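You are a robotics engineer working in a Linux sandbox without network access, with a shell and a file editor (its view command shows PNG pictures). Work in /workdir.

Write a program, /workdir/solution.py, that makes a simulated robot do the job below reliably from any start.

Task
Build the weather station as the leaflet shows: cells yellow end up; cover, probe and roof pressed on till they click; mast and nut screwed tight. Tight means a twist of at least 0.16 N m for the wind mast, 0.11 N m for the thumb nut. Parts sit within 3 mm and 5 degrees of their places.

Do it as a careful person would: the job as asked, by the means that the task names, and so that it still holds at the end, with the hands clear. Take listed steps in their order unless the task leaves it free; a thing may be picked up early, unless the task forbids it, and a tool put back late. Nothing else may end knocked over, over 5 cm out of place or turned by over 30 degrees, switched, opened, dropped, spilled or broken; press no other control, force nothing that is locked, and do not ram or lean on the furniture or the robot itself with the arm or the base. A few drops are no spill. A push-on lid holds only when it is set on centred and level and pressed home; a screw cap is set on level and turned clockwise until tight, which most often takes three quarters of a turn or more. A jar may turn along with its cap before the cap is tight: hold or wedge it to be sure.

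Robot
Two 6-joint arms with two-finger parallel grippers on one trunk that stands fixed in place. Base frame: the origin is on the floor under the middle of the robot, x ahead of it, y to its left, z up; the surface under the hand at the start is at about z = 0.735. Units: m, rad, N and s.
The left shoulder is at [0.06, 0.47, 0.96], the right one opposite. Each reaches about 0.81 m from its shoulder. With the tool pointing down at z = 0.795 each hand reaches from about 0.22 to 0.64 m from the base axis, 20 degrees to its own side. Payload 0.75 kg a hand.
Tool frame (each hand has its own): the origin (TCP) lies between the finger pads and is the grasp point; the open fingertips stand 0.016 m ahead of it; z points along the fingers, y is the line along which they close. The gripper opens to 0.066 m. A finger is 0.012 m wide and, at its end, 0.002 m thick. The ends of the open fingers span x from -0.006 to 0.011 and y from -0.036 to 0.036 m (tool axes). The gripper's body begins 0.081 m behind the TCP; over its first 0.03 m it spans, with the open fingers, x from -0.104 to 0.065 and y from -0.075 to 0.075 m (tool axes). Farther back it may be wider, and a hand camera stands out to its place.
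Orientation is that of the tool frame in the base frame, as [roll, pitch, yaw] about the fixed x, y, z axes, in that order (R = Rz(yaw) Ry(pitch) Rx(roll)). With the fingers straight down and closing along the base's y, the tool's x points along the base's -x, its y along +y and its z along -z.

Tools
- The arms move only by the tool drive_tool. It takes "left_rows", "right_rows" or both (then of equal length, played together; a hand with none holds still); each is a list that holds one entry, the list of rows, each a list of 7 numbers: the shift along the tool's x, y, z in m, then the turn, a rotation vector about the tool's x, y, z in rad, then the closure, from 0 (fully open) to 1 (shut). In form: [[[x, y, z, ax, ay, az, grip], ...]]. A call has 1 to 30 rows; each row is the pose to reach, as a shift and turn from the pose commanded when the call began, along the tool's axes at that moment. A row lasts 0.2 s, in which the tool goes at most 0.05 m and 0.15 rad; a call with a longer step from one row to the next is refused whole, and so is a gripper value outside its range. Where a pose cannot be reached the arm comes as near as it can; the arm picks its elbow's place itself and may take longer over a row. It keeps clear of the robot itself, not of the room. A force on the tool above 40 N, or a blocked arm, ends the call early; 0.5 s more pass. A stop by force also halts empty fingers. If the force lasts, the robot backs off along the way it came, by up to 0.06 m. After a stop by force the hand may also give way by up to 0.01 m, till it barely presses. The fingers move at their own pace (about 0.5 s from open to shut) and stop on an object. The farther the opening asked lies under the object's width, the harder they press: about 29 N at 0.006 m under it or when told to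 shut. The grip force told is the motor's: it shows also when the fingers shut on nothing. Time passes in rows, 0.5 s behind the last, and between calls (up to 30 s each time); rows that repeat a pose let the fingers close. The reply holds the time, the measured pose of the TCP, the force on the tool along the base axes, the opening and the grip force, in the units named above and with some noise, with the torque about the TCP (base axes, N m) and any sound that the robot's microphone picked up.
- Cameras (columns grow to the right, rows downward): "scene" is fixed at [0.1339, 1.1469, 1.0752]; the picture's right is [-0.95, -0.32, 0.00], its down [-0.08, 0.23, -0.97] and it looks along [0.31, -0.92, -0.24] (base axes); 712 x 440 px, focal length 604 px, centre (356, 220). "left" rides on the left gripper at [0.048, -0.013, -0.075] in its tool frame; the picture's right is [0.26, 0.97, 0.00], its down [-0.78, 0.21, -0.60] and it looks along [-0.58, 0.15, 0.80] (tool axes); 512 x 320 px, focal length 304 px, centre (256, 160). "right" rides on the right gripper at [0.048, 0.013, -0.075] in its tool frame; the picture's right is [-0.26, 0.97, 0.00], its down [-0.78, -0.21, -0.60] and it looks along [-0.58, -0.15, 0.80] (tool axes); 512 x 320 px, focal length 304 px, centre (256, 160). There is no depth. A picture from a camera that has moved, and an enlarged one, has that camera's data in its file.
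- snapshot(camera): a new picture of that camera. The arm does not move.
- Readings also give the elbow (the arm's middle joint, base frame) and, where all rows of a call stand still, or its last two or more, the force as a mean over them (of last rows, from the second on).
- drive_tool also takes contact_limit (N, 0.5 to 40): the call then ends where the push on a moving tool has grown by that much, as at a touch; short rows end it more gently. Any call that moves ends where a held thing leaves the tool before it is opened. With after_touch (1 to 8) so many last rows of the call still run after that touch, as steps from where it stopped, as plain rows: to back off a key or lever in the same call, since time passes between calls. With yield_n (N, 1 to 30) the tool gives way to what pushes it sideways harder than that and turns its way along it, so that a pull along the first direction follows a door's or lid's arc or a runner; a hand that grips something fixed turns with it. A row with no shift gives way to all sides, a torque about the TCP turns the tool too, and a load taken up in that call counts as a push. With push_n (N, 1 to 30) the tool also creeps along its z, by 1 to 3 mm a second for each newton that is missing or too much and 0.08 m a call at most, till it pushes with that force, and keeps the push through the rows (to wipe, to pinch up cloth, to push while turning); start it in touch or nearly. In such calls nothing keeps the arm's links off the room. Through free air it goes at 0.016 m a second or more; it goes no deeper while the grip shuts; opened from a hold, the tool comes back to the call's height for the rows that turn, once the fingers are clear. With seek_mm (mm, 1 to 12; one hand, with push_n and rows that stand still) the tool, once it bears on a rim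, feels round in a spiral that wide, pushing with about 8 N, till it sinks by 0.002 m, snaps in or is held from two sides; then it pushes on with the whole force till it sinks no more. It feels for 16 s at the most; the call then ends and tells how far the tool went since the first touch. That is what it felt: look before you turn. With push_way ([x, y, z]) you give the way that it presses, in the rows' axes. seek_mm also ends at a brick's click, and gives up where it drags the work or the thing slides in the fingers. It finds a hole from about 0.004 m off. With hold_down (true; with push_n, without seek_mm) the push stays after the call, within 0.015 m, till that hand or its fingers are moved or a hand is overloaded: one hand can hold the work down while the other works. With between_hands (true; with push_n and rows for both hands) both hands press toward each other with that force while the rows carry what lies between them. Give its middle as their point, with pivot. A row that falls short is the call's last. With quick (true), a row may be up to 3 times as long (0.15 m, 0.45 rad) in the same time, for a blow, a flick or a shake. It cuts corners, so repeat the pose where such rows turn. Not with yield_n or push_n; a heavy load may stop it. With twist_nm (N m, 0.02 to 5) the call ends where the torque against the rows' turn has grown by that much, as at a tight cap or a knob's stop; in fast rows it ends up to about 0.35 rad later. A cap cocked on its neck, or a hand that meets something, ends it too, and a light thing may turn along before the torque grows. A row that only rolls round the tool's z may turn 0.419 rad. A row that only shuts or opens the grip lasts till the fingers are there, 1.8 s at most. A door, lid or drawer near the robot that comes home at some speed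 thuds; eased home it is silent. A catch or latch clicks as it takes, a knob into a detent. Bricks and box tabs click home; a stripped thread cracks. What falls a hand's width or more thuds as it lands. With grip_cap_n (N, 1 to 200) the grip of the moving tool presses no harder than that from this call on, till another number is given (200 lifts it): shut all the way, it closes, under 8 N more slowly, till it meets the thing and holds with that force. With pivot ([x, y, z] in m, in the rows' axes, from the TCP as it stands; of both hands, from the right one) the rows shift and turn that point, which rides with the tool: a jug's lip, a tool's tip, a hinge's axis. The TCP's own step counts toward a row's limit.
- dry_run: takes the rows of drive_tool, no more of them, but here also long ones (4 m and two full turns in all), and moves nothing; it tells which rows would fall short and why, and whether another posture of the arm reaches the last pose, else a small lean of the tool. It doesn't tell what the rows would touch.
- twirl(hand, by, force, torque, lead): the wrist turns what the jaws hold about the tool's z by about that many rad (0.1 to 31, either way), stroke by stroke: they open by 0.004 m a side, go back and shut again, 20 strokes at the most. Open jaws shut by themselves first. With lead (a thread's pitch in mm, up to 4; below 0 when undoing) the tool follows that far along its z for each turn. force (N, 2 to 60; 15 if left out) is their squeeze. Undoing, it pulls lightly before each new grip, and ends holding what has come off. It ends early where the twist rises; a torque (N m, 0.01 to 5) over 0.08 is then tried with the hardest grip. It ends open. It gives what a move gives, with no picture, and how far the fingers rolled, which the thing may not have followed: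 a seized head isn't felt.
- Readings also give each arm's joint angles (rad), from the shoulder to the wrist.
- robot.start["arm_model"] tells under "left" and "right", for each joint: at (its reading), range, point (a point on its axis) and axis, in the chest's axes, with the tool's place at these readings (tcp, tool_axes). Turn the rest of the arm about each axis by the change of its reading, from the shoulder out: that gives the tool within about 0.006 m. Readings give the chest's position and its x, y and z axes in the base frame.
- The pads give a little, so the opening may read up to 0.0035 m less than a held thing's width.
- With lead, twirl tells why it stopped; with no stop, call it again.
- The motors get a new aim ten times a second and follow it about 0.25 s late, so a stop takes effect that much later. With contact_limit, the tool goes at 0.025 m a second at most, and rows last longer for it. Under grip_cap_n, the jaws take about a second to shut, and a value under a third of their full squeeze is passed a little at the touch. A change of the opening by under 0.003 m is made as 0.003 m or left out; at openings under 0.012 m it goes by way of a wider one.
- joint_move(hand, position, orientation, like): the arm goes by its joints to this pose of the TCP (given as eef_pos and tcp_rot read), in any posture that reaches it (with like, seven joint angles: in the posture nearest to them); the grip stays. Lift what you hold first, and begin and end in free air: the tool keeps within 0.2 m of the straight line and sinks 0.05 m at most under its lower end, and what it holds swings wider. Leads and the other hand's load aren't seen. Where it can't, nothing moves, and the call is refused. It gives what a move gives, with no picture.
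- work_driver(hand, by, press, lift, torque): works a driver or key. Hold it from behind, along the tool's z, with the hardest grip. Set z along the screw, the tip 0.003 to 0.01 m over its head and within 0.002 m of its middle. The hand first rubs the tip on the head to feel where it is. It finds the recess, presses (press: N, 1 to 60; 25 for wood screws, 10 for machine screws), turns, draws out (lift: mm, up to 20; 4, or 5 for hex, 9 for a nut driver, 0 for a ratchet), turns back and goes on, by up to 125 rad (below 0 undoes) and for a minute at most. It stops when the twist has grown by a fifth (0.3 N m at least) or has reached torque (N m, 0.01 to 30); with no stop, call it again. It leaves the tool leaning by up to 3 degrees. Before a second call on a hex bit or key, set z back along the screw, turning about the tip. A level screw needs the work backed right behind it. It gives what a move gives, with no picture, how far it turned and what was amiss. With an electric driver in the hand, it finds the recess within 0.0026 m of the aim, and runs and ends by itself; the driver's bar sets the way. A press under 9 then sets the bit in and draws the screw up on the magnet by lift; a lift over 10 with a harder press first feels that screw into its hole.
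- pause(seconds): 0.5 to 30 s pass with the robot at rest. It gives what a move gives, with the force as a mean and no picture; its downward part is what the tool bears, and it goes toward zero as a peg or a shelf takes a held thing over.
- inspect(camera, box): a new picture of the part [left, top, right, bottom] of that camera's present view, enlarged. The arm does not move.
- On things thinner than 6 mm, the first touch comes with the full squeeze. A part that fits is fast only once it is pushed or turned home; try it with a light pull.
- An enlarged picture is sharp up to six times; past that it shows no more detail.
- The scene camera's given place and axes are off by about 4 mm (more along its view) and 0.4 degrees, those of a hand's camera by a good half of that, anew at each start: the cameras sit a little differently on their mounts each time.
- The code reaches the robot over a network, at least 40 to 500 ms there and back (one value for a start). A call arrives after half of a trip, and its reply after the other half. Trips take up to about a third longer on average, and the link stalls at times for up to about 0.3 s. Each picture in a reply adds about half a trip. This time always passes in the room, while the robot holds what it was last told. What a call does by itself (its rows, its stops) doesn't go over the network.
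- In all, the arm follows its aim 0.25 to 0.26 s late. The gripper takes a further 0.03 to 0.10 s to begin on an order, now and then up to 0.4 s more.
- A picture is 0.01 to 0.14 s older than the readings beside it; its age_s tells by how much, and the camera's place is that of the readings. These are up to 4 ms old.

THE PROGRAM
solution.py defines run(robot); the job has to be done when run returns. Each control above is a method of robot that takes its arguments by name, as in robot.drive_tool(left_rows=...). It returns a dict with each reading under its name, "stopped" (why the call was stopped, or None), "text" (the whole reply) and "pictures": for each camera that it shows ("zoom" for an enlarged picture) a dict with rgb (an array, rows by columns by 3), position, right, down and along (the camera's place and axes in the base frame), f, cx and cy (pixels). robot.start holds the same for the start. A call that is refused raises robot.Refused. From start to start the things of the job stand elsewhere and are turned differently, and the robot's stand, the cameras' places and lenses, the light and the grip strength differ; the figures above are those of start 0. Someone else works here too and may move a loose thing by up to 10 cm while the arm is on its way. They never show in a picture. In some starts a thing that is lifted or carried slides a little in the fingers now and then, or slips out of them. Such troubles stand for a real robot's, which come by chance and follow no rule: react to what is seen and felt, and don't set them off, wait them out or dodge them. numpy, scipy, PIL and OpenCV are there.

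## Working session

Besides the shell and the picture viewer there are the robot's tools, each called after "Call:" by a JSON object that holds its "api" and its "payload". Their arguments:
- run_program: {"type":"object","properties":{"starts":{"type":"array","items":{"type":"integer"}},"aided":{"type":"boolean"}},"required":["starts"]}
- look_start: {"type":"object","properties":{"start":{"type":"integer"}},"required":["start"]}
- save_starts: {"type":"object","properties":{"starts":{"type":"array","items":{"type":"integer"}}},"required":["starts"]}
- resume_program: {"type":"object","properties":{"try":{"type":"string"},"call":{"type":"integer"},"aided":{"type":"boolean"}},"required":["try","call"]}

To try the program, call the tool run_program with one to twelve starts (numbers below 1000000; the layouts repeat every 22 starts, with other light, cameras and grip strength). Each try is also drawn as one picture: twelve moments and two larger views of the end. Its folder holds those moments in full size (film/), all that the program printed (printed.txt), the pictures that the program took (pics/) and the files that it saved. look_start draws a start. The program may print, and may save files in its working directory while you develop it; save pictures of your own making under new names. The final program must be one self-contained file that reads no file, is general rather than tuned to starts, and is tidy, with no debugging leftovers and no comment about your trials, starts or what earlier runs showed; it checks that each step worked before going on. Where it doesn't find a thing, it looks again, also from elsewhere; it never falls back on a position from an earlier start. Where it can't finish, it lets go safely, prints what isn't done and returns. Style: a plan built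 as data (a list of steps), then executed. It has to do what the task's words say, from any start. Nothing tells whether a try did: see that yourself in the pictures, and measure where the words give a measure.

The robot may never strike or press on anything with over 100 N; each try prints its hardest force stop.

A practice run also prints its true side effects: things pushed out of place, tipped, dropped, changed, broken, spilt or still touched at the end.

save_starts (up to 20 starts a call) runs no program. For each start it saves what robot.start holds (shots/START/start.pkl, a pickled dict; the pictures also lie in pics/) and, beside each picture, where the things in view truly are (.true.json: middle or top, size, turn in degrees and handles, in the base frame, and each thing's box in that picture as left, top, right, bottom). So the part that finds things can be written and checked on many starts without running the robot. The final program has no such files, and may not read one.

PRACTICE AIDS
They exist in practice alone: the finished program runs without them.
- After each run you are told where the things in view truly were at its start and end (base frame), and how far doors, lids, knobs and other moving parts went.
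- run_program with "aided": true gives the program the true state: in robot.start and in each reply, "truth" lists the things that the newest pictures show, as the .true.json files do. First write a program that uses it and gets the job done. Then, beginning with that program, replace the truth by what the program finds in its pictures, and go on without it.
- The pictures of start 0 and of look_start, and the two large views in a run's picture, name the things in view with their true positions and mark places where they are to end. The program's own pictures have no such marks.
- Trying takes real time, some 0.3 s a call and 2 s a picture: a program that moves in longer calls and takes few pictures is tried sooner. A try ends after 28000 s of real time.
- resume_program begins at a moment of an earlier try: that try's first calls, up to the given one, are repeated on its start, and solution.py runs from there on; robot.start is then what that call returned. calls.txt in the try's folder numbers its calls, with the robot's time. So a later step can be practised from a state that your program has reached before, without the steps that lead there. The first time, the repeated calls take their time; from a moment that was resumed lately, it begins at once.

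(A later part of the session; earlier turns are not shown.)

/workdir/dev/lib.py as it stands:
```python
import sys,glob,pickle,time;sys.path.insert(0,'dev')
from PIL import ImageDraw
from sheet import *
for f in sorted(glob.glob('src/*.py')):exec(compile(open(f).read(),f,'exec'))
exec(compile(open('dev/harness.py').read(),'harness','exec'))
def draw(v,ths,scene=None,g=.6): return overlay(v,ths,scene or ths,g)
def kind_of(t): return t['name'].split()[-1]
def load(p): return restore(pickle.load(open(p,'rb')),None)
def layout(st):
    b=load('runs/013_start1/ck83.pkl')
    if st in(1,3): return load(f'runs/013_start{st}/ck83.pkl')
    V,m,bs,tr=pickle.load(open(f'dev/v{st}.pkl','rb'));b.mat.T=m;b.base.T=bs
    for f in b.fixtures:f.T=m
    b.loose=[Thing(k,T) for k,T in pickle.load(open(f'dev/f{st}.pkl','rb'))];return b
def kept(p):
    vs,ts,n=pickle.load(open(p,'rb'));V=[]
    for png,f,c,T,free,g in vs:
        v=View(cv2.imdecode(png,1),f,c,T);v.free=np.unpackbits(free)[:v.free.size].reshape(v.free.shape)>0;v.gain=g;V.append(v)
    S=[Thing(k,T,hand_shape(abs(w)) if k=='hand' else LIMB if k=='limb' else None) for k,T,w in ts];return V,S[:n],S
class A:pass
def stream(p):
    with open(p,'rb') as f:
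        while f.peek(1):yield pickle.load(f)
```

Call:
{"api": "run_program", "payload": {"starts": [70,71,74,76,77,79,80,85,97,100,105,106]}}

```text
start 70: the program ran to its end; ended at 4172 s after 1683 calls; force stops 0; side effects: none; picture: runs/046_start70/film.png
truly, at the start (base frame, m): penlight cell middle [0.485, 0.273, 0.769], turned 28.0 degrees; penlight cell middle [0.587, 0.407, 0.769], turned -37.0 degrees; shield louvre middle [0.547, 0.329, 0.75], turned -29.0 degrees; shield louvre middle [0.292, 0.334, 0.741], turned 93.0 degrees; shield louvre middle [0.696, 0.394, 0.749], turned 1.0 degrees; shield louvre middle [0.694, 0.512, 0.741], turned -90.0 degrees; rain tube middle [0.463, -0.415, 0.77], turned 144.0 degrees; rain funnel middle [0.439, 0.023, 0.76], turned -65.0 degrees; cup rotor middle [0.674, -0.363, 0.759], turned 34.0 degrees; spacer ring middle [0.476, -0.308, 0.748], turned -170.0 degrees; wind vane middle [0.641, 0.072, 0.764], turned 86.0 degrees; cell cover middle [0.53, 0.519, 0.749], turned -121.0 degrees; temperature probe middle [0.63, 0.265, 0.786], turned -90.0 degrees; shield roof middle [0.526, 0.417, 0.753], turned 148.0 degrees; wind mast middle [0.54, -0.175, 0.834], turned -90.0 degrees; thumb nut middle [0.548, -0.319, 0.752], turned -66.0 degrees
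truly, at the end (base frame, m): shield louvre middle [0.531, 0.154, 0.788], turned 18.0 degrees; shield louvre middle [0.531, 0.155, 0.814], turned 170.0 degrees; shield louvre middle [0.531, 0.155, 0.801], turned -67.0 degrees; shield louvre middle [0.531, 0.155, 0.827], turned -106.0 degrees; rain tube middle [0.549, -0.064, 0.805], turned 58.0 degrees; rain funnel middle [0.549, -0.064, 0.845], turned -43.0 degrees; cup rotor middle [0.537, 0.022, 0.885], turned 116.0 degrees; spacer ring middle [0.543, 0.01, 0.904], turned -69.0 degrees; wind vane middle [0.542, 0.016, 0.928], turned 95.0 degrees; cell cover middle [0.537, 0.08, 0.798], turned 95.0 degrees; shield roof middle [0.531, 0.155, 0.844], turned -123.0 degrees; wind mast middle [0.543, 0.01, 0.856], turned -158.0 degrees; thumb nut middle [0.543, 0.01, 0.941], turned 37.0 degrees
vane: the vane is not where it was
ALL DONE

start 71: the program ran to its end; ended at 3107 s after 1274 calls; force stops 0; side effects: none; picture: runs/046_start71/film.png
truly, at the start (base frame, m): penlight cell middle [0.52, 0.297, 0.769], turned -45.0 degrees; penlight cell middle [0.61, 0.319, 0.769], turned -119.0 degrees; shield louvre middle [0.454, -0.026, 0.75], turned -3.0 degrees; shield louvre middle [0.323, 0.23, 0.741], turned -53.0 degrees; shield louvre middle [0.449, 0.204, 0.75], turned -173.0 degrees; shield louvre middle [0.423, 0.095, 0.75], turned -174.0 degrees; rain tube middle [0.449, -0.428, 0.779], turned 109.0 degrees; rain funnel middle [0.393, -0.151, 0.76], turned 64.0 degrees; cup rotor middle [0.543, -0.478, 0.759], turned 3.0 degrees; spacer ring middle [0.586, -0.273, 0.748], turned -60.0 degrees; wind vane middle [0.636, -0.065, 0.764], turned 81.0 degrees; cell cover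 middle [0.627, 0.377, 0.758], turned -27.0 degrees; temperature probe middle [0.63, 0.165, 0.786], turned -90.0 degrees; shield roof middle [0.54, 0.374, 0.753], turned -92.0 degrees; wind mast middle [0.54, -0.275, 0.834], turned -90.0 degrees; thumb nut middle [0.392, -0.258, 0.752], turned 130.0 degrees
truly, at the end (base frame, m): shield louvre middle [0.541, 0.06, 0.801], turned -36.0 degrees; shield louvre middle [0.541, 0.06, 0.827], turned 58.0 degrees; shield louvre middle [0.541, 0.06, 0.814], turned -85.0 degrees; shield louvre middle [0.54, 0.06, 0.788], turned 108.0 degrees; rain tube middle [0.541, -0.159, 0.805], turned -104.0 degrees; rain funnel middle [0.541, -0.159, 0.845], turned 167.0 degrees; cup rotor middle [0.53, -0.078, 0.885], turned 149.0 degrees; spacer ring middle [0.541, -0.085, 0.904], turned -27.0 degrees; wind vane middle [0.545, -0.08, 0.928], turned 48.0 degrees; cell cover middle [0.541, -0.015, 0.798], turned 91.0 degrees; shield roof middle [0.541, 0.06, 0.844], turned 170.0 degrees; thumb nut middle [0.541, -0.085, 0.941], turned -106.0 degrees
louvre: the louvre is not where it was
ALL DONE

start 74: the program ran to its end; ended at 3861 s after 1807 calls; force stops 1, the hardest at 40 N; side effects: none; picture: runs/046_start74/film.png
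truly, at the start (base frame, m): penlight cell middle [0.43, 0.253, 0.769], turned 114.0 degrees; penlight cell middle [0.59, 0.397, 0.769], turned -95.0 degrees; shield louvre middle [0.499, 0.471, 0.75], turned -7.0 degrees; shield louvre middle [0.392, 0.373, 0.75], turned 107.0 degrees; shield louvre middle [0.684, 0.504, 0.746], turned 178.0 degrees; shield louvre middle [0.694, 0.376, 0.75], turned 161.0 degrees; rain tube middle [0.442, -0.128, 0.779], turned 31.0 degrees; rain funnel middle [0.541, -0.244, 0.76], turned 75.0 degrees; cup rotor middle [0.463, -0.419, 0.752], turned -138.0 degrees; spacer ring middle [0.416, -0.191, 0.748], turned -125.0 degrees; wind vane middle [0.634, 0.037, 0.764], turned 79.0 degrees; cell cover middle [0.585, 0.51, 0.754], turned 157.0 degrees; temperature probe middle [0.63, 0.265, 0.786], turned -90.0 degrees; shield roof middle [0.526, 0.26, 0.753], turned -112.0 degrees; wind mast middle [0.54, -0.175, 0.834], turned -90.0 degrees; thumb nut middle [0.456, -0.289, 0.752], turned 54.0 degrees
truly, at the end (base frame, m): shield louvre middle [0.534, 0.171, 0.814], turned -144.0 degrees; shield louvre middle [0.534, 0.17, 0.788], turned 141.0 degrees; shield louvre middle [0.534, 0.171, 0.827], turned 144.0 degrees; shield louvre middle [0.534, 0.171, 0.801], turned 91.0 degrees; rain tube middle [0.534, -0.049, 0.805], turned 84.0 degrees; rain funnel middle [0.535, -0.049, 0.845], turned -5.0 degrees; cup rotor middle [0.544, 0.017, 0.885], turned -40.0 degrees; spacer ring middle [0.534, 0.026, 0.904], turned -59.0 degrees; wind vane middle [0.537, 0.031, 0.928], turned 65.0 degrees; cell cover middle [0.534, 0.096, 0.798], turned 90.0 degrees; shield roof middle [0.534, 0.171, 0.844], turned -82.0 degrees; wind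 mast middle [0.534, 0.026, 0.856], turned -141.0 degrees; thumb nut middle [0.534, 0.026, 0.941], turned 26.0 degrees
cell: the left arm fell short: stopped in row 7 (left hand): the force on the tool passed its limit at 40 N (the readings are from after the stop); the commanded pose is now the measured one
cover: the cover is not where it was
ALL DONE

start 76: the program ran to its end; ended at 3541 s after 1436 calls; force stops 0; side effects: none; picture: runs/046_start76/film.png
truly, at the start (base frame, m): penlight cell middle [0.63, 0.208, 0.769], turned 166.0 degrees; penlight cell middle [0.497, 0.249, 0.769], turned -55.0 degrees; shield louvre middle [0.397, 0.054, 0.75], turned -128.0 degrees; shield louvre middle [0.387, 0.336, 0.75], turned 178.0 degrees; shield louvre middle [0.384, 0.205, 0.749], turned 98.0 degrees; shield louvre middle [0.643, 0.132, 0.75], turned -127.0 degrees; rain tube middle [0.465, 0.037, 0.779], turned -10.0 degrees; rain funnel middle [0.451, -0.294, 0.76], turned 67.0 degrees; cup rotor middle [0.637, -0.362, 0.759], turned 162.0 degrees; spacer ring middle [0.53, -0.345, 0.748], turned -74.0 degrees; wind vane middle [0.645, -0.126, 0.764], turned -90.0 degrees; cell cover middle [0.453, 0.518, 0.749], turned -97.0 degrees; temperature probe middle [0.63, 0.265, 0.786], turned -90.0 degrees; shield roof middle [0.593, 0.517, 0.744], turned 14.0 degrees; wind mast middle [0.54, -0.175, 0.834], turned -90.0 degrees; thumb nut middle [0.529, -0.292, 0.752], turned 70.0 degrees
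truly, at the end (base frame, m): shield louvre middle [0.538, 0.163, 0.801], turned -130.0 degrees; shield louvre middle [0.538, 0.163, 0.814], turned -104.0 degrees; shield louvre middle [0.538, 0.163, 0.788], turned 161.0 degrees; shield louvre middle [0.538, 0.163, 0.827], turned -150.0 degrees; rain tube middle [0.523, -0.056, 0.805], turned -5.0 degrees; rain funnel middle [0.524, -0.055, 0.845], turned -37.0 degrees; cup rotor middle [0.519, 0.008, 0.885], turned -128.0 degrees; spacer ring middle [0.528, 0.019, 0.904], turned -95.0 degrees; wind vane middle [0.527, 0.013, 0.928], turned -98.0 degrees; cell cover middle [0.532, 0.089, 0.798], turned 86.0 degrees; shield roof middle [0.538, 0.163, 0.844], turned -59.0 degrees; wind mast middle [0.528, 0.019, 0.856], turned -140.0 degrees; thumb nut middle [0.528, 0.019, 0.941], turned 171.0 degrees
ALL DONE

start 77: the program ran to its end; ended at 3186 s after 1403 calls; force stops 0; side effects: none; picture: runs/046_start77/film.png
truly, at the start (base frame, m): penlight cell middle [0.432, 0.306, 0.76], turned 115.0 degrees; penlight cell middle [0.632, 0.331, 0.769], turned 140.0 degrees; shield louvre middle [0.451, 0.132, 0.75], turned -104.0 degrees; shield louvre middle [0.394, 0.391, 0.741], turned 12.0 degrees; shield louvre middle [0.518, 0.446, 0.75], turned 124.0 degrees; shield louvre middle [0.584, 0.254, 0.75], turned -24.0 degrees; rain tube middle [0.493, -0.117, 0.779], turned 79.0 degrees; rain funnel middle [0.541, -0.417, 0.753], turned -15.0 degrees; cup rotor middle [0.665, -0.346, 0.759], turned 174.0 degrees; spacer ring middle [0.576, -0.241, 0.748], turned -15.0 degrees; wind vane middle [0.699, -0.191, 0.764], turned 66.0 degrees; cell cover middle [0.73, 0.42, 0.758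], turned 139.0 degrees; temperature probe middle [0.68, 0.265, 0.786], turned -90.0 degrees; shield roof middle [0.622, 0.497, 0.75], turned -140.0 degrees; wind mast middle [0.59, -0.175, 0.834], turned -90.0 degrees; thumb nut middle [0.486, -0.24, 0.752], turned 91.0 degrees
truly, at the end (base frame, m): shield louvre middle [0.59, 0.164, 0.801], turned 1.0 degrees; shield louvre middle [0.59, 0.164, 0.827], turned 159.0 degrees; shield louvre middle [0.59, 0.164, 0.814], turned 141.0 degrees; shield louvre middle [0.591, 0.164, 0.788], turned -15.0 degrees; rain tube middle [0.588, -0.056, 0.805], turned 127.0 degrees; rain funnel middle [0.588, -0.056, 0.845], turned 107.0 degrees; cup rotor middle [0.575, 0.018, 0.885], turned -177.0 degrees; spacer ring middle [0.588, 0.018, 0.904], turned -31.0 degrees; wind vane middle [0.59, 0.024, 0.928], turned 77.0 degrees; cell cover middle [0.589, 0.089, 0.798], turned 89.0 degrees; shield roof middle [0.59, 0.164, 0.844], turned 116.0 degrees; wind mast middle [0.588, 0.019, 0.856], turned -134.0 degrees; thumb nut middle [0.588, 0.019, 0.941], turned 178.0 degrees
louvre: the louvre is not where it was
ALL DONE

start 79: the program ran to its end; ended at 3344 s after 1398 calls; force stops 0; side effects: none; picture: runs/046_start79/film.png
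truly, at the start (base frame, m): penlight cell middle [0.662, 0.328, 0.769], turned 26.0 degrees; penlight cell middle [0.588, 0.547, 0.76], turned 76.0 degrees; shield louvre middle [0.641, 0.186, 0.75], turned 29.0 degrees; shield louvre middle [0.295, 0.473, 0.741], turned 114.0 degrees; shield louvre middle [0.388, 0.064, 0.75], turned 2.0 degrees; shield louvre middle [0.448, 0.232, 0.75], turned -32.0 degrees; rain tube middle [0.432, -0.068, 0.779], turned -113.0 degrees; rain funnel middle [0.357, -0.178, 0.753], turned 15.0 degrees; cup rotor middle [0.579, -0.346, 0.756], turned -107.0 degrees; spacer ring middle [0.59, -0.148, 0.748], turned 177.0 degrees; wind vane middle [0.645, -0.076, 0.764], turned -90.0 degrees; cell cover middle [0.54, 0.345, 0.758], turned -62.0 degrees; temperature probe middle [0.63, 0.315, 0.786], turned -90.0 degrees; shield roof middle [0.44, 0.57, 0.744], turned 78.0 degrees; wind mast middle [0.54, -0.125, 0.834], turned -90.0 degrees; thumb nut middle [0.508, -0.228, 0.752], turned 67.0 degrees
truly, at the end (base frame, m): shield louvre middle [0.536, 0.206, 0.801], turned 2.0 degrees; shield louvre middle [0.536, 0.206, 0.827], turned -169.0 degrees; shield louvre middle [0.536, 0.206, 0.814], turned 104.0 degrees; shield louvre middle [0.536, 0.206, 0.788], turned 45.0 degrees; rain tube middle [0.517, -0.013, 0.805], turned -80.0 degrees; rain funnel middle [0.517, -0.013, 0.845], turned -164.0 degrees; cup rotor middle [0.536, 0.066, 0.885], turned 21.0 degrees; spacer ring middle [0.524, 0.062, 0.904], turned 132.0 degrees; wind vane middle [0.523, 0.056, 0.928], turned -95.0 degrees; cell cover middle [0.529, 0.131, 0.798], turned 85.0 degrees; shield roof middle [0.535, 0.206, 0.844], turned 154.0 degrees; wind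 mast middle [0.523, 0.062, 0.856], turned -26.0 degrees; thumb nut middle [0.523, 0.062, 0.941], turned 156.0 degrees
nut: the station is not where it was
 self.loose = search(wanted, views, self.mat, self.things(*self.loose))
                 ~~~~~~^^^^^^^^^^^^^^^^^^^^^^^^^^^^^^^^^^^^^^^^^^^^^^^^^^^
  File "solution.py", line 1005, in search
    votes = gather_votes(views, colours, area, heights)
  File "solution.py", line 802, in gather_votes
    total[k] += weight * cv2.warpPerspective(layers, M, size, flags=cv2.INTER_LINEAR | cv2.WARP_INVERSE_MAP)
                ~~~~~~~^~~~~~~~~~~~~~~~~~~~~~~~~~~~~~~~~~~~~~~~~~~~~~~~~~~~~~~~~~~~~~~~~~~~~~~~~~~~~~~~~~~~~
ValueError: operands could not be broadcast together with shapes (430,200,1) (430,200)

start 80: the program ran to its end; ended at 2550 s after 1302 calls; force stops 0; side effects: none; picture: runs/046_start80/film.png
truly, at the start (base frame, m): penlight cell middle [0.357, 0.191, 0.742], turned 90.0 degrees; penlight cell middle [0.569, 0.26, 0.769], turned -165.0 degrees; shield louvre middle [0.404, -0.103, 0.75], turned -93.0 degrees; shield louvre middle [0.323, 0.267, 0.741], turned -68.0 degrees; shield louvre middle [0.584, 0.324, 0.75], turned 129.0 degrees; shield louvre middle [0.578, 0.417, 0.741], turned -179.0 degrees; rain tube middle [0.428, -0.229, 0.779], turned 134.0 degrees; rain funnel middle [0.429, -0.296, 0.76], turned 10.0 degrees; cup rotor middle [0.618, -0.442, 0.759], turned 45.0 degrees; spacer ring middle [0.483, -0.393, 0.748], turned -156.0 degrees; wind vane middle [0.645, -0.226, 0.764], turned -90.0 degrees; cell cover middle [0.701, 0.26, 0.756], turned 96.0 degrees; temperature probe middle [0.63, 0.165, 0.786], turned -90.0 degrees; shield roof middle [0.453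, 0.194, 0.753], turned 156.0 degrees; wind mast middle [0.54, -0.275, 0.834], turned -90.0 degrees; thumb nut middle [0.455, -0.472, 0.752], turned 157.0 degrees
truly, at the end (base frame, m): penlight cell middle [0.357, 0.191, 0.742], turned 90.0 degrees; penlight cell middle [0.54, -0.005, 0.795], turned -118.0 degrees; shield louvre middle [0.404, -0.103, 0.75], turned -93.0 degrees; shield louvre middle [0.323, 0.267, 0.741], turned -68.0 degrees; shield louvre middle [0.584, 0.324, 0.75], turned 129.0 degrees; shield louvre middle [0.578, 0.417, 0.741], turned -179.0 degrees; rain tube middle [0.428, -0.229, 0.779], turned 134.0 degrees; rain funnel middle [0.429, -0.296, 0.76], turned 10.0 degrees; cup rotor middle [0.618, -0.442, 0.759], turned 45.0 degrees; spacer ring middle [0.483, -0.393, 0.748], turned -156.0 degrees; wind vane middle [0.645, -0.226, 0.764], turned -90.0 degrees; cell cover middle [0.701, 0.26, 0.756], turned 96.0 degrees; temperature probe middle [0.63, 0.165, 0.786], turned -90.0 degrees; shield roof middle [0.453, 0.194, 0.753], turned 156.0 degrees; wind mast middle [0.54, -0.275, 0.834], turned -90.0 degrees; thumb nut middle [0.455, -0.472, 0.752], turned 157.0 degrees
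cell: the cell does not show in its place
cell: the fingers did not get the cell
cell: the cell does not show in its place
cell: the fingers did not get the cell
cell: the cell does not show in its place
cell: the fingers did not get the cell
cell: the fingers did not get the cell
cell: the fingers did not get the cell
GAVE UP cell

start 85: the program ran to its end; ended at 2833 s after 1189 calls; force stops 0; side effects: none; picture: runs/046_start85/film.png
truly, at the start (base frame, m): penlight cell middle [0.392, 0.277, 0.769], turned -47.0 degrees; penlight cell middle [0.666, 0.429, 0.769], turned -165.0 degrees; shield louvre middle [0.395, 0.11, 0.75], turned 84.0 degrees; shield louvre middle [0.447, 0.414, 0.75], turned -95.0 degrees; shield louvre middle [0.684, 0.371, 0.75], turned -115.0 degrees; shield louvre middle [0.383, 0.204, 0.749], turned 145.0 degrees; rain tube middle [0.509, -0.27, 0.779], turned -5.0 degrees; rain funnel middle [0.403, -0.08, 0.76], turned 10.0 degrees; cup rotor middle [0.697, -0.339, 0.759], turned -23.0 degrees; spacer ring middle [0.491, -0.139, 0.748], turned 139.0 degrees; wind vane middle [0.645, -0.126, 0.764], turned -90.0 degrees; cell cover middle [0.468, 0.205, 0.758], turned 94.0 degrees; temperature probe middle [0.63, 0.265, 0.786], turned -90.0 degrees; shield roof middle [0.53, 0.519, 0.744], turned -114.0 degrees; wind mast middle [0.54, -0.175, 0.834], turned -90.0 degrees; thumb nut middle [0.42, -0.374, 0.752], turned -2.0 degrees
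truly, at the end (base frame, m): shield louvre middle [0.539, 0.161, 0.788], turned 129.0 degrees; shield louvre middle [0.538, 0.161, 0.827], turned 132.0 degrees; shield louvre middle [0.539, 0.161, 0.814], turned 147.0 degrees; shield louvre middle [0.539, 0.161, 0.801], turned -107.0 degrees; rain tube middle [0.534, -0.058, 0.805], turned -71.0 degrees; rain funnel middle [0.535, -0.058, 0.845], turned 76.0 degrees; cup rotor middle [0.548, 0.015, 0.885], turned -8.0 degrees; spacer ring middle [0.535, 0.017, 0.904], turned -158.0 degrees; wind vane middle [0.533, 0.011, 0.928], turned -113.0 degrees; cell cover middle [0.537, 0.086, 0.798], turned 88.0 degrees; shield roof middle [0.539, 0.161, 0.844], turned 78.0 degrees; wind mast middle [0.535, 0.016, 0.856], turned -108.0 degrees; thumb nut middle [0.535, 0.016, 0.941], turned -100.0 degrees
ALL DONE

start 97: the program ran to its end; ended at 4123 s after 1607 calls; force stops 0; side effects: none; picture: runs/046_start97/film.png
truly, at the start (base frame, m): penlight cell middle [0.594, 0.364, 0.769], turned -168.0 degrees; penlight cell middle [0.567, 0.556, 0.76], turned 43.0 degrees; shield louvre middle [0.401, 0.282, 0.75], turned 49.0 degrees; shield louvre middle [0.321, 0.447, 0.741], turned 107.0 degrees; shield louvre middle [0.626, 0.068, 0.75], turned -4.0 degrees; shield louvre middle [0.518, 0.402, 0.75], turned 46.0 degrees; rain tube middle [0.602, -0.362, 0.77], turned -51.0 degrees; rain funnel middle [0.632, -0.13, 0.76], turned 115.0 degrees; cup rotor middle [0.678, -0.239, 0.759], turned 80.0 degrees; spacer ring middle [0.459, -0.347, 0.739], turned 21.0 degrees; wind vane middle [0.417, 0.067, 0.764], turned 124.0 degrees; cell cover middle [0.678, 0.52, 0.758], turned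 -120.0 degrees; temperature probe middle [0.63, 0.315, 0.786], turned -90.0 degrees; shield roof middle [0.463, 0.522, 0.753], turned -156.0 degrees; wind mast middle [0.54, -0.125, 0.834], turned -90.0 degrees; thumb nut middle [0.469, -0.21, 0.752], turned -122.0 degrees
truly, at the end (base frame, m): shield louvre middle [0.533, 0.206, 0.788], turned -123.0 degrees; shield louvre middle [0.533, 0.206, 0.827], turned -110.0 degrees; shield louvre middle [0.533, 0.206, 0.814], turned -18.0 degrees; shield louvre middle [0.533, 0.206, 0.801], turned 102.0 degrees; rain tube middle [0.541, -0.013, 0.805], turned -98.0 degrees; rain funnel middle [0.541, -0.013, 0.845], turned 54.0 degrees; cup rotor middle [0.548, 0.072, 0.885], turned 49.0 degrees; spacer ring middle [0.539, 0.062, 0.904], turned -24.0 degrees; wind vane middle [0.541, 0.067, 0.928], turned 69.0 degrees; cell cover middle [0.536, 0.132, 0.798], turned 91.0 degrees; shield roof middle [0.533, 0.207, 0.844], turned 48.0 degrees; wind mast middle [0.539, 0.062, 0.856], turned -122.0 degrees; thumb nut middle [0.539, 0.062, 0.941], turned -46.0 degrees
ALL DONE

start 100: the program ran to its end; ended at 3392 s after 1340 calls; force stops 0; side effects: none; picture: runs/046_start100/film.png
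truly, at the start (base frame, m): penlight cell middle [0.506, 0.321, 0.769], turned -69.0 degrees; penlight cell middle [0.635, 0.478, 0.769], turned -152.0 degrees; shield louvre middle [0.408, 0.141, 0.75], turned -139.0 degrees; shield louvre middle [0.409, 0.41, 0.75], turned 91.0 degrees; shield louvre middle [0.385, 0.029, 0.749], turned 107.0 degrees; shield louvre middle [0.563, 0.346, 0.75], turned 100.0 degrees; rain tube middle [0.396, -0.13, 0.779], turned 155.0 degrees; rain funnel middle [0.58, -0.231, 0.76], turned -85.0 degrees; cup rotor middle [0.625, -0.36, 0.759], turned -104.0 degrees; spacer ring middle [0.523, -0.275, 0.748], turned 39.0 degrees; wind vane middle [0.645, -0.126, 0.764], turned -90.0 degrees; cell cover middle [0.639, 0.204, 0.758], turned 49.0 degrees; temperature probe middle [0.63, 0.265, 0.786], turned -90.0 degrees; shield roof middle [0.472, 0.519, 0.744], turned 8.0 degrees; wind mast middle [0.54, -0.175, 0.834], turned -90.0 degrees; thumb nut middle [0.453, -0.041, 0.752], turned -130.0 degrees
truly, at the end (base frame, m): shield louvre middle [0.54, 0.16, 0.788], turned 125.0 degrees; shield louvre middle [0.539, 0.16, 0.827], turned 5.0 degrees; shield louvre middle [0.539, 0.16, 0.814], turned -142.0 degrees; shield louvre middle [0.539, 0.16, 0.801], turned 27.0 degrees; rain tube middle [0.539, -0.06, 0.805], turned -114.0 degrees; rain funnel middle [0.539, -0.06, 0.845], turned -105.0 degrees; cup rotor middle [0.535, 0.003, 0.885], turned -109.0 degrees; spacer ring middle [0.539, 0.015, 0.904], turned 109.0 degrees; wind vane middle [0.538, 0.01, 0.928], turned -103.0 degrees; cell cover middle [0.539, 0.085, 0.798], turned 90.0 degrees; shield roof middle [0.54, 0.16, 0.844], turned 83.0 degrees; wind mast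 middle [0.539, 0.015, 0.856], turned -124.0 degrees; thumb nut middle [0.539, 0.015, 0.941], turned -66.0 degrees
louvre: the louvre is not where it was
ALL DONE

start 105: the program ran to its end; ended at 3183 s after 1272 calls; force stops 0; side effects: none; picture: runs/046_start105/film.png
truly, at the start (base frame, m): penlight cell middle [0.475, 0.082, 0.769], turned -12.0 degrees; penlight cell middle [0.418, 0.329, 0.769], turned -119.0 degrees; shield louvre middle [0.511, 0.482, 0.75], turned -66.0 degrees; shield louvre middle [0.403, 0.405, 0.75], turned 124.0 degrees; shield louvre middle [0.559, 0.387, 0.75], turned 104.0 degrees; shield louvre middle [0.392, 0.165, 0.75], turned -113.0 degrees; rain tube middle [0.396, -0.085, 0.779], turned -164.0 degrees; rain funnel middle [0.553, -0.407, 0.751], turned 82.0 degrees; cup rotor middle [0.678, -0.367, 0.759], turned -49.0 degrees; spacer ring middle [0.602, -0.215, 0.748], turned -94.0 degrees; wind vane middle [0.645, -0.126, 0.764], turned -90.0 degrees; cell cover middle [0.439, 0.236, 0.758], turned -153.0 degrees; temperature probe middle [0.63, 0.265, 0.786], turned -90.0 degrees; shield roof middle [0.638, 0.568, 0.744], turned -178.0 degrees; wind mast middle [0.54, -0.175, 0.834], turned -90.0 degrees; thumb nut middle [0.459, -0.298, 0.752], turned -121.0 degrees
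truly, at the end (base frame, m): shield louvre middle [0.542, 0.161, 0.827], turned 139.0 degrees; shield louvre middle [0.542, 0.161, 0.814], turned -19.0 degrees; shield louvre middle [0.542, 0.161, 0.801], turned 3.0 degrees; shield louvre middle [0.542, 0.161, 0.788], turned -58.0 degrees; rain tube middle [0.538, -0.059, 0.805], turned -97.0 degrees; rain funnel middle [0.538, -0.058, 0.845], turned 43.0 degrees; cup rotor middle [0.54, 0.003, 0.885], turned -88.0 degrees; spacer ring middle [0.54, 0.016, 0.904], turned -121.0 degrees; wind vane middle [0.538, 0.01, 0.928], turned -104.0 degrees; cell cover middle [0.54, 0.086, 0.798], turned 90.0 degrees; shield roof middle [0.541, 0.161, 0.844], turned 137.0 degrees; wind mast middle [0.539, 0.016, 0.856], turned -18.0 degrees; thumb nut middle [0.539, 0.016, 0.941], turned -174.0 degrees
ALL DONE

start 106: the program ran to its end; ended at 2963 s after 1229 calls; force stops 0; side effects: none; picture: runs/046_start106/film.png
truly, at the start (base frame, m): penlight cell middle [0.392, 0.2, 0.769], turned -52.0 degrees; penlight cell middle [0.654, 0.507, 0.742], turned 0.0 degrees; shield louvre middle [0.493, 0.354, 0.75], turned 2.0 degrees; shield louvre middle [0.284, 0.359, 0.741], turned 32.0 degrees; shield louvre middle [0.435, 0.116, 0.75], turned 173.0 degrees; shield louvre middle [0.579, 0.348, 0.75], turned -101.0 degrees; rain tube middle [0.354, -0.019, 0.752], turned 85.0 degrees; rain funnel middle [0.445, -0.25, 0.76], turned -90.0 degrees; cup rotor middle [0.67, -0.326, 0.759], turned -122.0 degrees; spacer ring middle [0.59, -0.21, 0.748], turned 18.0 degrees; wind vane middle [0.645, -0.126, 0.764], turned -90.0 degrees; cell cover middle [0.555, 0.274, 0.758], turned -88.0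 degrees; temperature probe middle [0.63, 0.265, 0.786], turned -90.0 degrees; shield roof middle [0.487, 0.484, 0.753], turned 30.0 degrees; wind mast middle [0.54, -0.175, 0.834], turned -90.0 degrees; thumb nut middle [0.517, -0.415, 0.743], turned 9.0 degrees
truly, at the end (base frame, m): shield louvre middle [0.541, 0.161, 0.814], turned 149.0 degrees; shield louvre middle [0.54, 0.161, 0.827], turned 177.0 degrees; shield louvre middle [0.541, 0.161, 0.788], turned 61.0 degrees; shield louvre middle [0.541, 0.161, 0.801], turned -174.0 degrees; rain tube middle [0.538, -0.058, 0.805], turned -180.0 degrees; rain funnel middle [0.538, -0.059, 0.845], turned 34.0 degrees; cup rotor middle [0.53, 0.006, 0.885], turned -131.0 degrees; spacer ring middle [0.539, 0.016, 0.904], turned 102.0 degrees; wind vane middle [0.536, 0.011, 0.928], turned -109.0 degrees; cell cover middle [0.539, 0.086, 0.798], turned 90.0 degrees; shield roof middle [0.54, 0.161, 0.844], turned -95.0 degrees; wind mast middle [0.538, 0.016, 0.856], turned 10.0 degrees; thumb nut middle [0.538, 0.016, 0.941], turned -29.0 degrees
ALL DONE
```

```bash
cd /workdir; grep -vE "swoop|  low" runs/046_start80/log.txt | cut -c1-200 | head -70; echo ------; grep -vE "swoop|  low|trials" runs/046_start79/log.txt | cut -c1-200 | tail -50
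```

```text
#### step 0 cell
base [0.36, 0.8]
stock 15 {'cell': 1} [('cell', np.float64(0.44))]
== checkpoint 172 stock real=404 cpu=39 sim=278
examine cell [0.75 0.74 0.76 0.75 0.74 0.76] [-0.1 -0.5 -0.5]mm [0.3 1.  1. ]deg [574.7 259.9 768.8] 0.03
hold left 35.00 Style(tilt=0.6108652381980153, roll=0, span=14, low=36, azimuth=None, along=None, endwise=False) 0.41 direct
pre (0.7258064516129032, 45) 0.54 [ 0.1  0.1 -0.2]mm [ 0.  -0.1  0. ]deg
shut 12.80 14 [-0.   0.3  0.2]mm [-0.2 -0.3  0.1]deg
  track 0.83 base [-0.4  0.1 -0. ]mm [-0. -0.  0.]deg slips [-2.  -0.7] [-0.7 -0.9] [-0.5 -0. ]
  trials [0.67 0.63 0.63 0.62 0.63 0.63 0.62 0.63 0.62 0.38 0.62]
measure (0.9010989010989011, 164) 0.68 (0.8133971291866029, 170) in hand [-0.2 -1.  -1.6]mm [ 0.7 -0.7 -0.1]deg
aligned True [-0.2  0.3 38.1]
lowered True False [0.7 0.1 0.6]
  track 0.81 base [ 1.2 -0.2  0. ]mm [ 0.  -0.  -0.1]deg slips [-0.1 -0.3] [ 1.1 -1.7]
  trials [0.79 0.74 0.72 0.37 0.01 0.   0.   0.   0.   0.   0.   0.   0.01 0.01 0.   0.  ]
check cell 0.79 [-0.5 -0.6  0.6] 1.06
== checkpoint 218 done cell real=561 cpu=50 sim=404
#### step 1 cell
  track 0.79 base [0.1 0.4 0. ]mm [ 0.   0.  -0.1]deg slips [ 1.1 -0.5] [-0.2 -0.5]
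  trials [0.01 0.01 0.22 0.18 0.03 0.03 0.01 0.   0.02 0.   0.02 0.   0.   0.01 0.02 0.01]
check cell 0.22 [-0.2  2.2 10.3] 2.02
press right 28.00 0.46
  track 0.79 base [0.3 0.3 0. ]mm [ 0.   0.  -0.1]deg slips [ 1.3 -0.3] [ 0.1 -0.9]
  trials [0.17 0.01 0.2  0.15 0.07 0.02 0.02 0.02 0.   0.   0.01 0.   0.   0.02 0.02 0.  ]
check cell 0.20 [-0.5  1.5  9.8] 3.12
  track 0.79 base [-0.2 -0.3  0. ]mm [0. 0. 0.]deg slips [ 1.4 -0.1] [-0.1 -0.7]
  trials [0.12 0.   0.21 0.16 0.09 0.01 0.02 0.02 0.01 0.01 0.02 0.   0.   0.01 0.01 0.01]
check cell 0.21 [-0.4  2.1  9.7] 3.46
  track 0.80 base [0.2 0.3 0. ]mm [ 0.   0.  -0.1]deg slips [1.5 0.2] [ 1.3 -0.8]
  trials [0.03 0.   0.01 0.07 0.01 0.1  0.09 0.06 0.07 0.   0.   0.   0.   0.01 0.01 0.01]
check cell 0.10 [-3.2  0.9 26.9] 6.57
TROUBLE cell the cell does not show in its place
base [0.3, 0.75]
stock 14 {'cell': 1} []
== checkpoint 433 stock real=893 cpu=80 sim=801
  track 0.72 base [0.5 0.4 0. ]mm [ 0.   0.  -0.3]deg slips [-0.7 -0.1] [ 1.1 -0.7]
  trials [0.01 0.01 0.   0.   0.03 0.01 0.01 0.01 0.01 0.01 0.   0.   0.   0.01 0.01 0.02]
check cell 0.03 [-1.6 -1.6 15.6] 0.92
  track 0.81 base [ 1.1 -1.   0. ]mm [0. 0. 0.]deg slips [ 1.5 -2. ] [ 1.1 -0.3]
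  trials [0.26 0.09 0.28 0.22 0.1  0.03 0.01 0.   0.02 0.01 0.05 0.   0.   0.01 0.01 0.  ]
check cell 0.28 [-0.4 -0.2  9.1] 4.50
  track 0.73 base [-0.2  1.   0. ]mm [ 0.   0.  -0.1]deg slips [ 1.2 -0.8] [ 1.3 -1.5]
  trials [0.27 0.   0.07 0.25 0.24 0.02 0.01 0.   0.01 0.   0.06 0.1  0.01 0.   0.   0.01]
check cell 0.27 [-2.   4.8 10.4] 6.30
hold left 40.00 Style(tilt=0.6981317007977318, roll=0, span=14, low=36, azimuth=None, along=None, endwise=False) 1.51 direct
pre (0.030303030303030304, 1) 0.00 [-0.1 -0.   0. ]mm [ 0. -0.  0.]deg
width 0.00
TROUBLE cell the fingers did not get the cell
base [0.3, 0.67]
stock 14 {} []
== checkpoint 546 stock real=1094 cpu=108 sim=1028
  track 0.79 base [0.7 0.8 0. ]mm [ 0.   0.  -0.2]deg slips [0.9 0.1] [-0.3 -0.9]
  trials [0.18 0.   0.2  0.16 0.06 0.02 0.02 0.01 0.01 0.   0.01 0.   0.01 0.02 0.01 0.  ]
check cell 0.20 [-0.1  0.4 10.2] 2.71
  track 0.76 base [-0.  -0.5  0. ]mm [0. 0. 0.]deg slips [ 0.9 -0.8] [-0.5 -0.7]
  trials [0.07 0.   0.21 0.18 0.04 0.03 0.01 0.01 0.01 0.   0.01 0.   0.01 0.01 0.01 0.01]
check cell 0.21 [-0.7  1.8 10.4] 1.70
  track 0.75 base [0.7 1.2 0. ]mm [ 0.   0.  -0.2]deg slips [0.5 0.2] [ 0.2 -1.4]
  trials [0.03 0.   0.03 0.03 0.11 0.   0.   0.   0.07 0.   0.   0.   0.   0.01 0.   0.05]
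check cell 0.11 [-3.2 -2.3 15.8] 9.44
TROUBLE cell the cell does not show in its place
base [0.32, 0.75]
stock 14 {'cell': 1} []
== checkpoint 735 stock real=1375 cpu=135 sim=1371
  track 0.72 base [ 0.7 -0.1  0. ]mm [ 0.   0.  -0.3]deg slips [ 1.1 -1.3] [ 0.3 -0.1]
  trials [0.2  0.19 0.16 0.06 0.12 0.02 0.01 0.01 0.01 0.01 0.01 0.   0.   0.   0.   0.  ]
check cell 0.20 [-1.7 -4.1  6.5] 1.81
  track 0.69 base [0.9 0.  0. ]mm [0.  0.  0.1]deg slips [1.6 0.4] [ 1.3 -1.8]
  trials [0.27 0.02 0.27 0.22 0.23 0.07 0.02 0.   0.01 0.01 0.08 0.08 0.   0.03 0.   0.  ]
check cell 0.27 [-0.9 -0.7 10. ] 7.41
------
  sight (0.8023255813953488, 69) 0.61 [ 0.  -0.1 -0.3]
  STROKE 8  a=-120 0.02 miss [-0.1 -1.2  1.6] end [-0.9 -0.9 -0.3] 25.10 at [-0.7 -0.1  4.4]
  sight (0.813953488372093, 70) 0.63 [-0.1 -0.2 -0.5]
  STROKE 9  a=-120 0.00 miss [0.3 0.6 1.2] end [-0.8 -1.6 -0.3] 24.80 at [-0.5 -0.1  3.9]
  sight (0.7906976744186046, 68) 0.60 [ 0.   0.2 -0.3]
  STROKE 10  a=-120 0.04 miss [-0.5 -0.4  1. ] end [-1.5 -1.1 -0.5] 24.60 at [-0.7 -0.1  3.6]
  sight (0.8604651162790697, 74) 0.66 [-0.1 -0.1 -0.6]
  STROKE 11  a=-121 0.03 miss [0.4 0.6 1. ] end [-0.7 -2.  -0.6] 25.10 at [-0.6 -0.2  3. ]
  sight (0.8372093023255814, 72) 0.64 [-0.1 -0.1 -0.3]
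  STROKE 12  a=-120 0.01 miss [-0.1  1.8  1.2] end [-0.8 -1.3 -0.3] 24.80 at [-0.6 -0.3  2.7]
  sight (0.8, 68) 0.60 [-0.2  0.1 -0.4]
  STROKE 13  a=-120 0.02 miss [-1.1 -0.2 -2.8] end [ 0.3 -1.3 -0.2] 24.60 at [-0.6 -0.5  2.3]
  sight (0.8117647058823529, 69) 0.62 [-0.1 -0.1 -0.4]
  STROKE 14  a=-120 -0.05 miss [ 0.3  0.  -1.2] end [-0.4 -0.9 -0.7] 25.10 at [-0.6 -0.6  1.9]
  sight (0.8023255813953488, 69) 0.60 [-0.1 -0.  -0.4]
  STROKE 15  a=-120 0.03 miss [0.3 0.7 0.3] end [-0.2 -1.2 -0.5] 24.80 at [-0.6 -0.7  1.4]
  sight (0.7560975609756098, 62) 0.58 [-0.1 -0.1 -0.3]
  STROKE 16  a=-120 -0.01 miss [ 0.6 -2.  -0.5] end [ 0.5  0.9 -0.6] 24.60 at [-0.4 -0.8  1.1]
  sight (0.7674418604651163, 66) 0.58 [ 0.2  0.  -0.5]
  STROKE 17  a=-120 -0.04 miss [0.6 0.4 2.9] end [-0.7 -1.1 -0.2] 24.90 at [-0.5 -0.5  0.6]
  sight (0.8255813953488372, 71) 0.62 [ 0.5  0.1 -0.4]
  STROKE 18 FIRM a=-119 0.34 miss [-1.2  1.9  1.4] end [-1.7 -3.4 -0.2] 24.90 at [-0.6 -0.1  0.2]
  sight (0.7764705882352941, 66) 0.60 [-0.5 -0.3 -0.3]
  STROKE 19 FIRM a=-121 0.45 miss [-1.   0.7 -3.1] end [-15.5 -20.2   0.9] 20.70 at [-0.3 -0.6 -0.2]
  track 0.13 base [ 0.4  2.4 -0. ]mm [-0.   0.  -0.2]deg slips [-0.6 -4.8] [-0.3 -9.6]
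TROUBLE nut the station is not where it was
base [0.1, 0.69]
Traceback (most recent call last):
  File "solution.py", line 2620, in drive
    if not b.carry_out(step): say('GAVE UP',step.part);print('GAVE UP',step.part);break
           ~~~~~~~~~~~^^^^^^
  File "solution.py", line 2516, in carry_out
    if self.advance(step):
       ~~~~~~~~~~~~^^^^^^
  File "solution.py", line 2489, in advance
    self.take_stock(collections.Counter(s.part for s in PLAN) - collections.Counter(t.kind for t in self.built))
    ~~~~~~~~~~~~~~~^^^^^^^^^^^^^^^^^^^^^^^^^^^^^^^^^^^^^^^^^^^^^^^^^^^^^^^^^^^^^^^^^^^^^^^^^^^^^^^^^^^^^^^^^^^^^
  File "solution.py", line 2613, in _kept_stock
    _stock(self,wanted);checkpoint(self,'stock')
    ~~~~~~^^^^^^^^^^^^^
  File "solution.py", line 1839, in take_stock
    self.loose = search(wanted, views, self.mat, self.things(*self.loose))
                 ~~~~~~^^^^^^^^^^^^^^^^^^^^^^^^^^^^^^^^^^^^^^^^^^^^^^^^^^^
  File "solution.py", line 1005, in search
    votes = gather_votes(views, colours, area, heights)
  File "solution.py", line 802, in gather_votes
    total[k] += weight * cv2.warpPerspective(layers, M, size, flags=cv2.INTER_LINEAR | cv2.WARP_INVERSE_MAP)
                ~~~~~~~^~~~~~~~~~~~~~~~~~~~~~~~~~~~~~~~~~~~~~~~~~~~~~~~~~~~~~~~~~~~~~~~~~~~~~~~~~~~~~~~~~~~~
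ValueError: operands could not be broadcast together with shapes (430,200,1) (430,200) 
```

```bash
cd /workdir; grep -vE "swoop|  low|trials" runs/046_start74/log.txt | cut -c1-260 | head -70; cat dev/e19.py; cat dev/x_common.py
```

```text
#### step 0 cell
base [0.35, 0.79]
stock 16 {} [('cell', np.float64(0.48))]
== checkpoint 87 stock real=255 cpu=34 sim=123
examine vane [0.85 0.85 0.85 0.84 0.85 0.85] [-0.3 -0.  -0.1]mm [1.  1.3 0.3]deg [637.2  37.3 764.6] 0.37
shut in vane inf 4.48 [] temp socket
swing temp socket left 10.00 0.13 [-40.9  -5.9   0. ]mm [-0.  0. 16.]deg
pre (0.9444444444444444, 51) 0.83 [-0.2  0.4  0. ]mm [-0.  -0.1 -0.1]deg
  drag [-13.8 -12.3  -0. ]mm [-0.2  0.6 -0.4]deg [0. 0. 0.] [17.8 -8.4 -4.8] 29.20
  drag [ -7.  -10.9  -0. ]mm [-0.4  0.3 -2.2]deg [-10.4  -9.3   0. ] [17.1 -3.4 -4.5] 29.40
  drag [ 6.   1.6 -0.7]mm [-0.7 -0.3 -1.9]deg [-15.9 -17.7   0. ] [-4.8 10.2 -4. ] 29.00
base [0.31, 0.77]
stock 16 {} [('cell', np.float64(0.45))]
== checkpoint 191 stock real=507 cpu=58 sim=327
examine vane [0.81 0.81 0.81 0.8  0.82 0.8 ] [-0.7 -0.5  0.5]mm [0.1 0.5 0. ]deg [636.1  37.2 765.1] 0.41
shut in vane inf 2.53 [] None
aside vane left Style(tilt=0.767944870877505, roll=0, span=22, low=14, azimuth=None, along=None, endwise=False) 2.56 [0.31 0.02 0.74]
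pre (0.8194444444444444, 59) 0.80 [ 0.2  1.2 -0.3]mm [-0. -0.  0.]deg
shut 20.60 22 [-0.6  1.2 -1. ]mm [ 0.3  0.2 -0.1]deg
down [0.2 1.5 1.5]mm [0.  0.4 0.3]deg
swing temp socket left 10.00 0.10 [42.   8.6  0. ]mm [  0.   -0.  -18.9]deg
pre (0.9818181818181818, 54) 0.82 [-0.4  0.2 -0. ]mm [-0.  -0.1 -0.1]deg
  [227] {} stopped in row 7 (left hand): the force on the tool passed its limit at 40 N (the readings are from after the stop); the commanded pose is now the measured one stopped in row 7 (left hand): the force on the tool passed its limit at 40 N (the reading
TROUBLE cell the left arm fell short: stopped in row 7 (left hand): the force on the tool passed its limit at 40 N (the readings are from after the stop); the commanded pose is now the measured one
base [0.37, 0.81]
stock 16 {} [('cell', np.float64(0.46))]
== checkpoint 315 stock real=734 cpu=80 sim=564
swing temp socket left 10.00 0.10 [38.9  9.9 -0. ]mm [  0.    0.  -18.2]deg
pre (0.9056603773584906, 48) 0.78 [-0.3  0.4 -0.1]mm [ 0.  -0.1 -0.1]deg
  drag [18.2 16.6  1.3]mm [-0.  -1.   1.2]deg [0. 0. 0.] [-25.2  11.3   9.2] 27.50
  drag [ 8.4 15.3  1.4]mm [-0.3 -1.   3.2]deg [13.5 12.3  0. ] [-14.4   0.6   9.1] 27.50
  drag [-6.1 -1.9  0.1]mm [-0.1 -0.1  3.1]deg [19.8 23.9  0. ] [-4.  -3.7 -5.7] 27.50
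base [0.36, 0.78]
stock 16 {} [('cell', np.float64(0.45))]
== checkpoint 413 stock real=927 cpu=103 sim=733
examine cell [0.79 0.79 0.79 0.78 0.79 0.79] [-1.  -0.2  0.7]mm [-0.   0.5 -1. ]deg [432.8 254.4 769.4] 0.01
hold left 20.00 Style(tilt=0.3490658503988659, roll=0, span=14, low=36, azimuth=None, along=None, endwise=False) 0.14 direct
pre (0.8421052631578947, 64) 0.61 [ 0.2 -0.2 -0. ]mm [ 0.1 -0.   0. ]deg
shut 13.00 14 [0.2 0.  1.2]mm [-0.1 -0.3  0.2]deg
  track 0.91 base [ 0.5 -0.1  0. ]mm [-0. -0. -0.]deg slips [0.3 0.7] [-0.1  0.1] [0.1 0.2]
measure (0.8910256410256411, 139) 0.67 (0.8991596638655462, 214) in hand [-0.9  0.  -0. ]mm [0.7 0.  0.3]deg
aligned True [-0.3  0.1 37.8]
lowered True False [0.7 0.3 0.8]
  track 0.80 base [-0.8 -0.2 -0. ]mm [-0.  0.  0.]deg slips [-0.1  0.2] [-0.6  0.6]
check cell 0.71 [2.4 1.1 0.6] 2.46
== checkpoint 465 done cell real=1089 cpu=115 sim=887
#### step 1 cell
examine cell [0.8  0.79 0.79 0.8  0.8  0.79] [-0.1 -1.  -0.4]mm [ 0.1  1.  -3.6]deg [593.5 398.3 768.8] 0.03
hold left 28.00 Style(tilt=0.4886921905584123, roll=0, span=14, low=36, azimuth=None, along=None, endwise=False) 0.27 direct
pre (0.7464788732394366, 53) 0.59 [ 0.2  0.6 -0.4]mm [-0. -0. -0.]deg
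shut 13.00 14 [-0.5  0.8  0.7]mm [-0.   0.1  0.1]deg
  track 0.82 base [2.  0.2 0. ]mm [-0.   0.  -0.1]deg slips [1.2 0.2] [0.1 0.7] [ 1.2 -0.1]
measure (0.8490566037735849, 135) 0.66 (0.8141025641025641, 254) in hand [ 0.3  1.5 -0.9]mm [ 0.1 -0.2 -1. ]deg
aligned True [ 0.4  0.7 36.2]
lowered True False [-0.5 -0.2  0.3]
  track 0.66 base [ 0.3 -1.9  0. ]mm [ 0.   0.  -0.2]deg slips [ 0.9 -0.5] [ 1.4 -1.4]
check cell 0.74 [-0.  -0.2  0.3] 0.24
== checkpoint 512 done cell real=1228 cpu=122 sim=996
#### step 2 cover
examine cover [0.83 0.83 0.82 0.82 0.83 0.82] [-0.  -1.  -0.1]mm [ 2.2 -0.3  0.2]deg [587.5 511.9 755.7] 100.75
hold left 73.00 Style(tilt=1.2740903539558606, roll=0, span=46.6, low=35.5, azimuth=90, along=None, endwise=False) 2.47 direct
pre (0.012987012987012988, 1) 0.00 [ 0.   0.1 -0. ]mm [-0.  0. -0.]deg
TROUBLE cover the cover is not where it was
base [0.25, 0.75]
stock 14 {} []
== checkpoint 605 stock real=1355 cpu=136 sim=1139
examine cover [0.87 0.88 0.87 0.87 0.87 0.87] [ 0.6 -1.  -0.2]mm [1.4 0.2 0.6]deg [627.3 591.2 750.2] 90.04
hold left -14.00 Style(tilt=-0.24434609527920614, roll=0, span=46.6, low=0, azimuth=90, along=27, endwise=False) 0.23 [0.33 0.18 0.75]
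pre (0.9710144927536232, 67) 0.95 [0.4 0.4 0.5]mm [ 0. -0.  0.]deg
shut 45.80 46.60 [-0.6  0.4  0.9]mm [ 0.   0.2 -0.3]deg
exec(open('dev/lib.py').read())
run,n=sys.argv[1:3];kinds=sys.argv[3:]
b=load(f'runs/{run}/ck{n}.pkl');V,_,_=kept(f'runs/{run}/survey{n}.pkl')
_rate=rate
def rate(t,views,mat,scene):
    T0=t.T;m0=t.middle;c0=colouring(t,best_views(t,views,7),scene);r=_rate(t,views,mat,scene)
    print(t.kind,mm(m0),f'lean {lean(T0)/DEG:.0f} yaw {heading(T0[:3,0])/DEG:.0f} col {c0:.2f} ->',mm(t.middle),f'lean {lean(t.T)/DEG:.0f} col {colouring(t,best_views(t,views,7),scene):.2f} r {r:.2f}');return r
F=search(collections.Counter(kinds),V,b.mat,b.things(*[t for t in b.loose if t.kind in kinds]))
t=F[0];ims=[]
for v in best_views(t,V,7):
    im=overlay(v,[t],b.things());u=v.project(t.middle).astype(int);u=np.clip(u,70,v.size-70)
    ims.append(cv2.resize(im[u[1]-70:u[1]+70,u[0]-70:u[0]+70],(250,250),interpolation=cv2.INTER_CUBIC))
Image.fromarray(np.hstack(ims)).save('pics/a.png')
import os
START=int(os.getcwd().split('start')[-1]) if 'start' in os.getcwd() else -1
_stock=Bench.take_stock
def _kept_stock(self,wanted):
    _stock(self,wanted);checkpoint(self,'stock')
Bench.take_stock=_kept_stock
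def drive(robot,steps):
    b=begin(robot)
    try:
        for step in steps:
            say('#### step',PLAN.index(step),step.part)
            if not b.carry_out(step): say('GAVE UP',step.part);print('GAVE UP',step.part);break
            checkpoint(b,'done '+step.part)
        else: say('ALL DONE');print('ALL DONE')
        b.withdraw(step)
    except Exception: say(traceback.format_exc());print(traceback.format_exc()[-600:])
_survey=Bench.survey
def _kept_survey(self):
    V=_survey(self)
    if self.base: pickle.dump(([(cv2.imencode('.png',v.rgb)[1],v.f,v.centre,v.T,np.packbits(v.free),v.gain) for v in V],[],0),open(f'survey{PX.n}.pkl','wb'))
    return V
Bench.survey=_kept_survey
DROPS={}
_carry=Builder.carry;_dice=np.random.default_rng(max(START,0))
def _clumsy(self,arm,sites):
    if DROPS.get(arm.load.kind) and sites[0].rise!=LIFT:
        DROPS[arm.load.kind]-=1;play=arm.play;share=_dice.uniform(.15,.85)
        arm.play=lambda aims:play(aims[:max(1,int(len(aims)*share))])
        try:_carry(self,arm,sites)
        finally: del arm.play
        arm.bias[:]=0;say('FORCED DROP',share,mm(arm.load.T[:3,3]));arm.open_to(arm.engaged.style.opening);arm.open_to(arm.engaged.style.opening);raise Trouble('dropped')
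    return _carry(self,arm,sites)
Builder.carry=_clumsy
```

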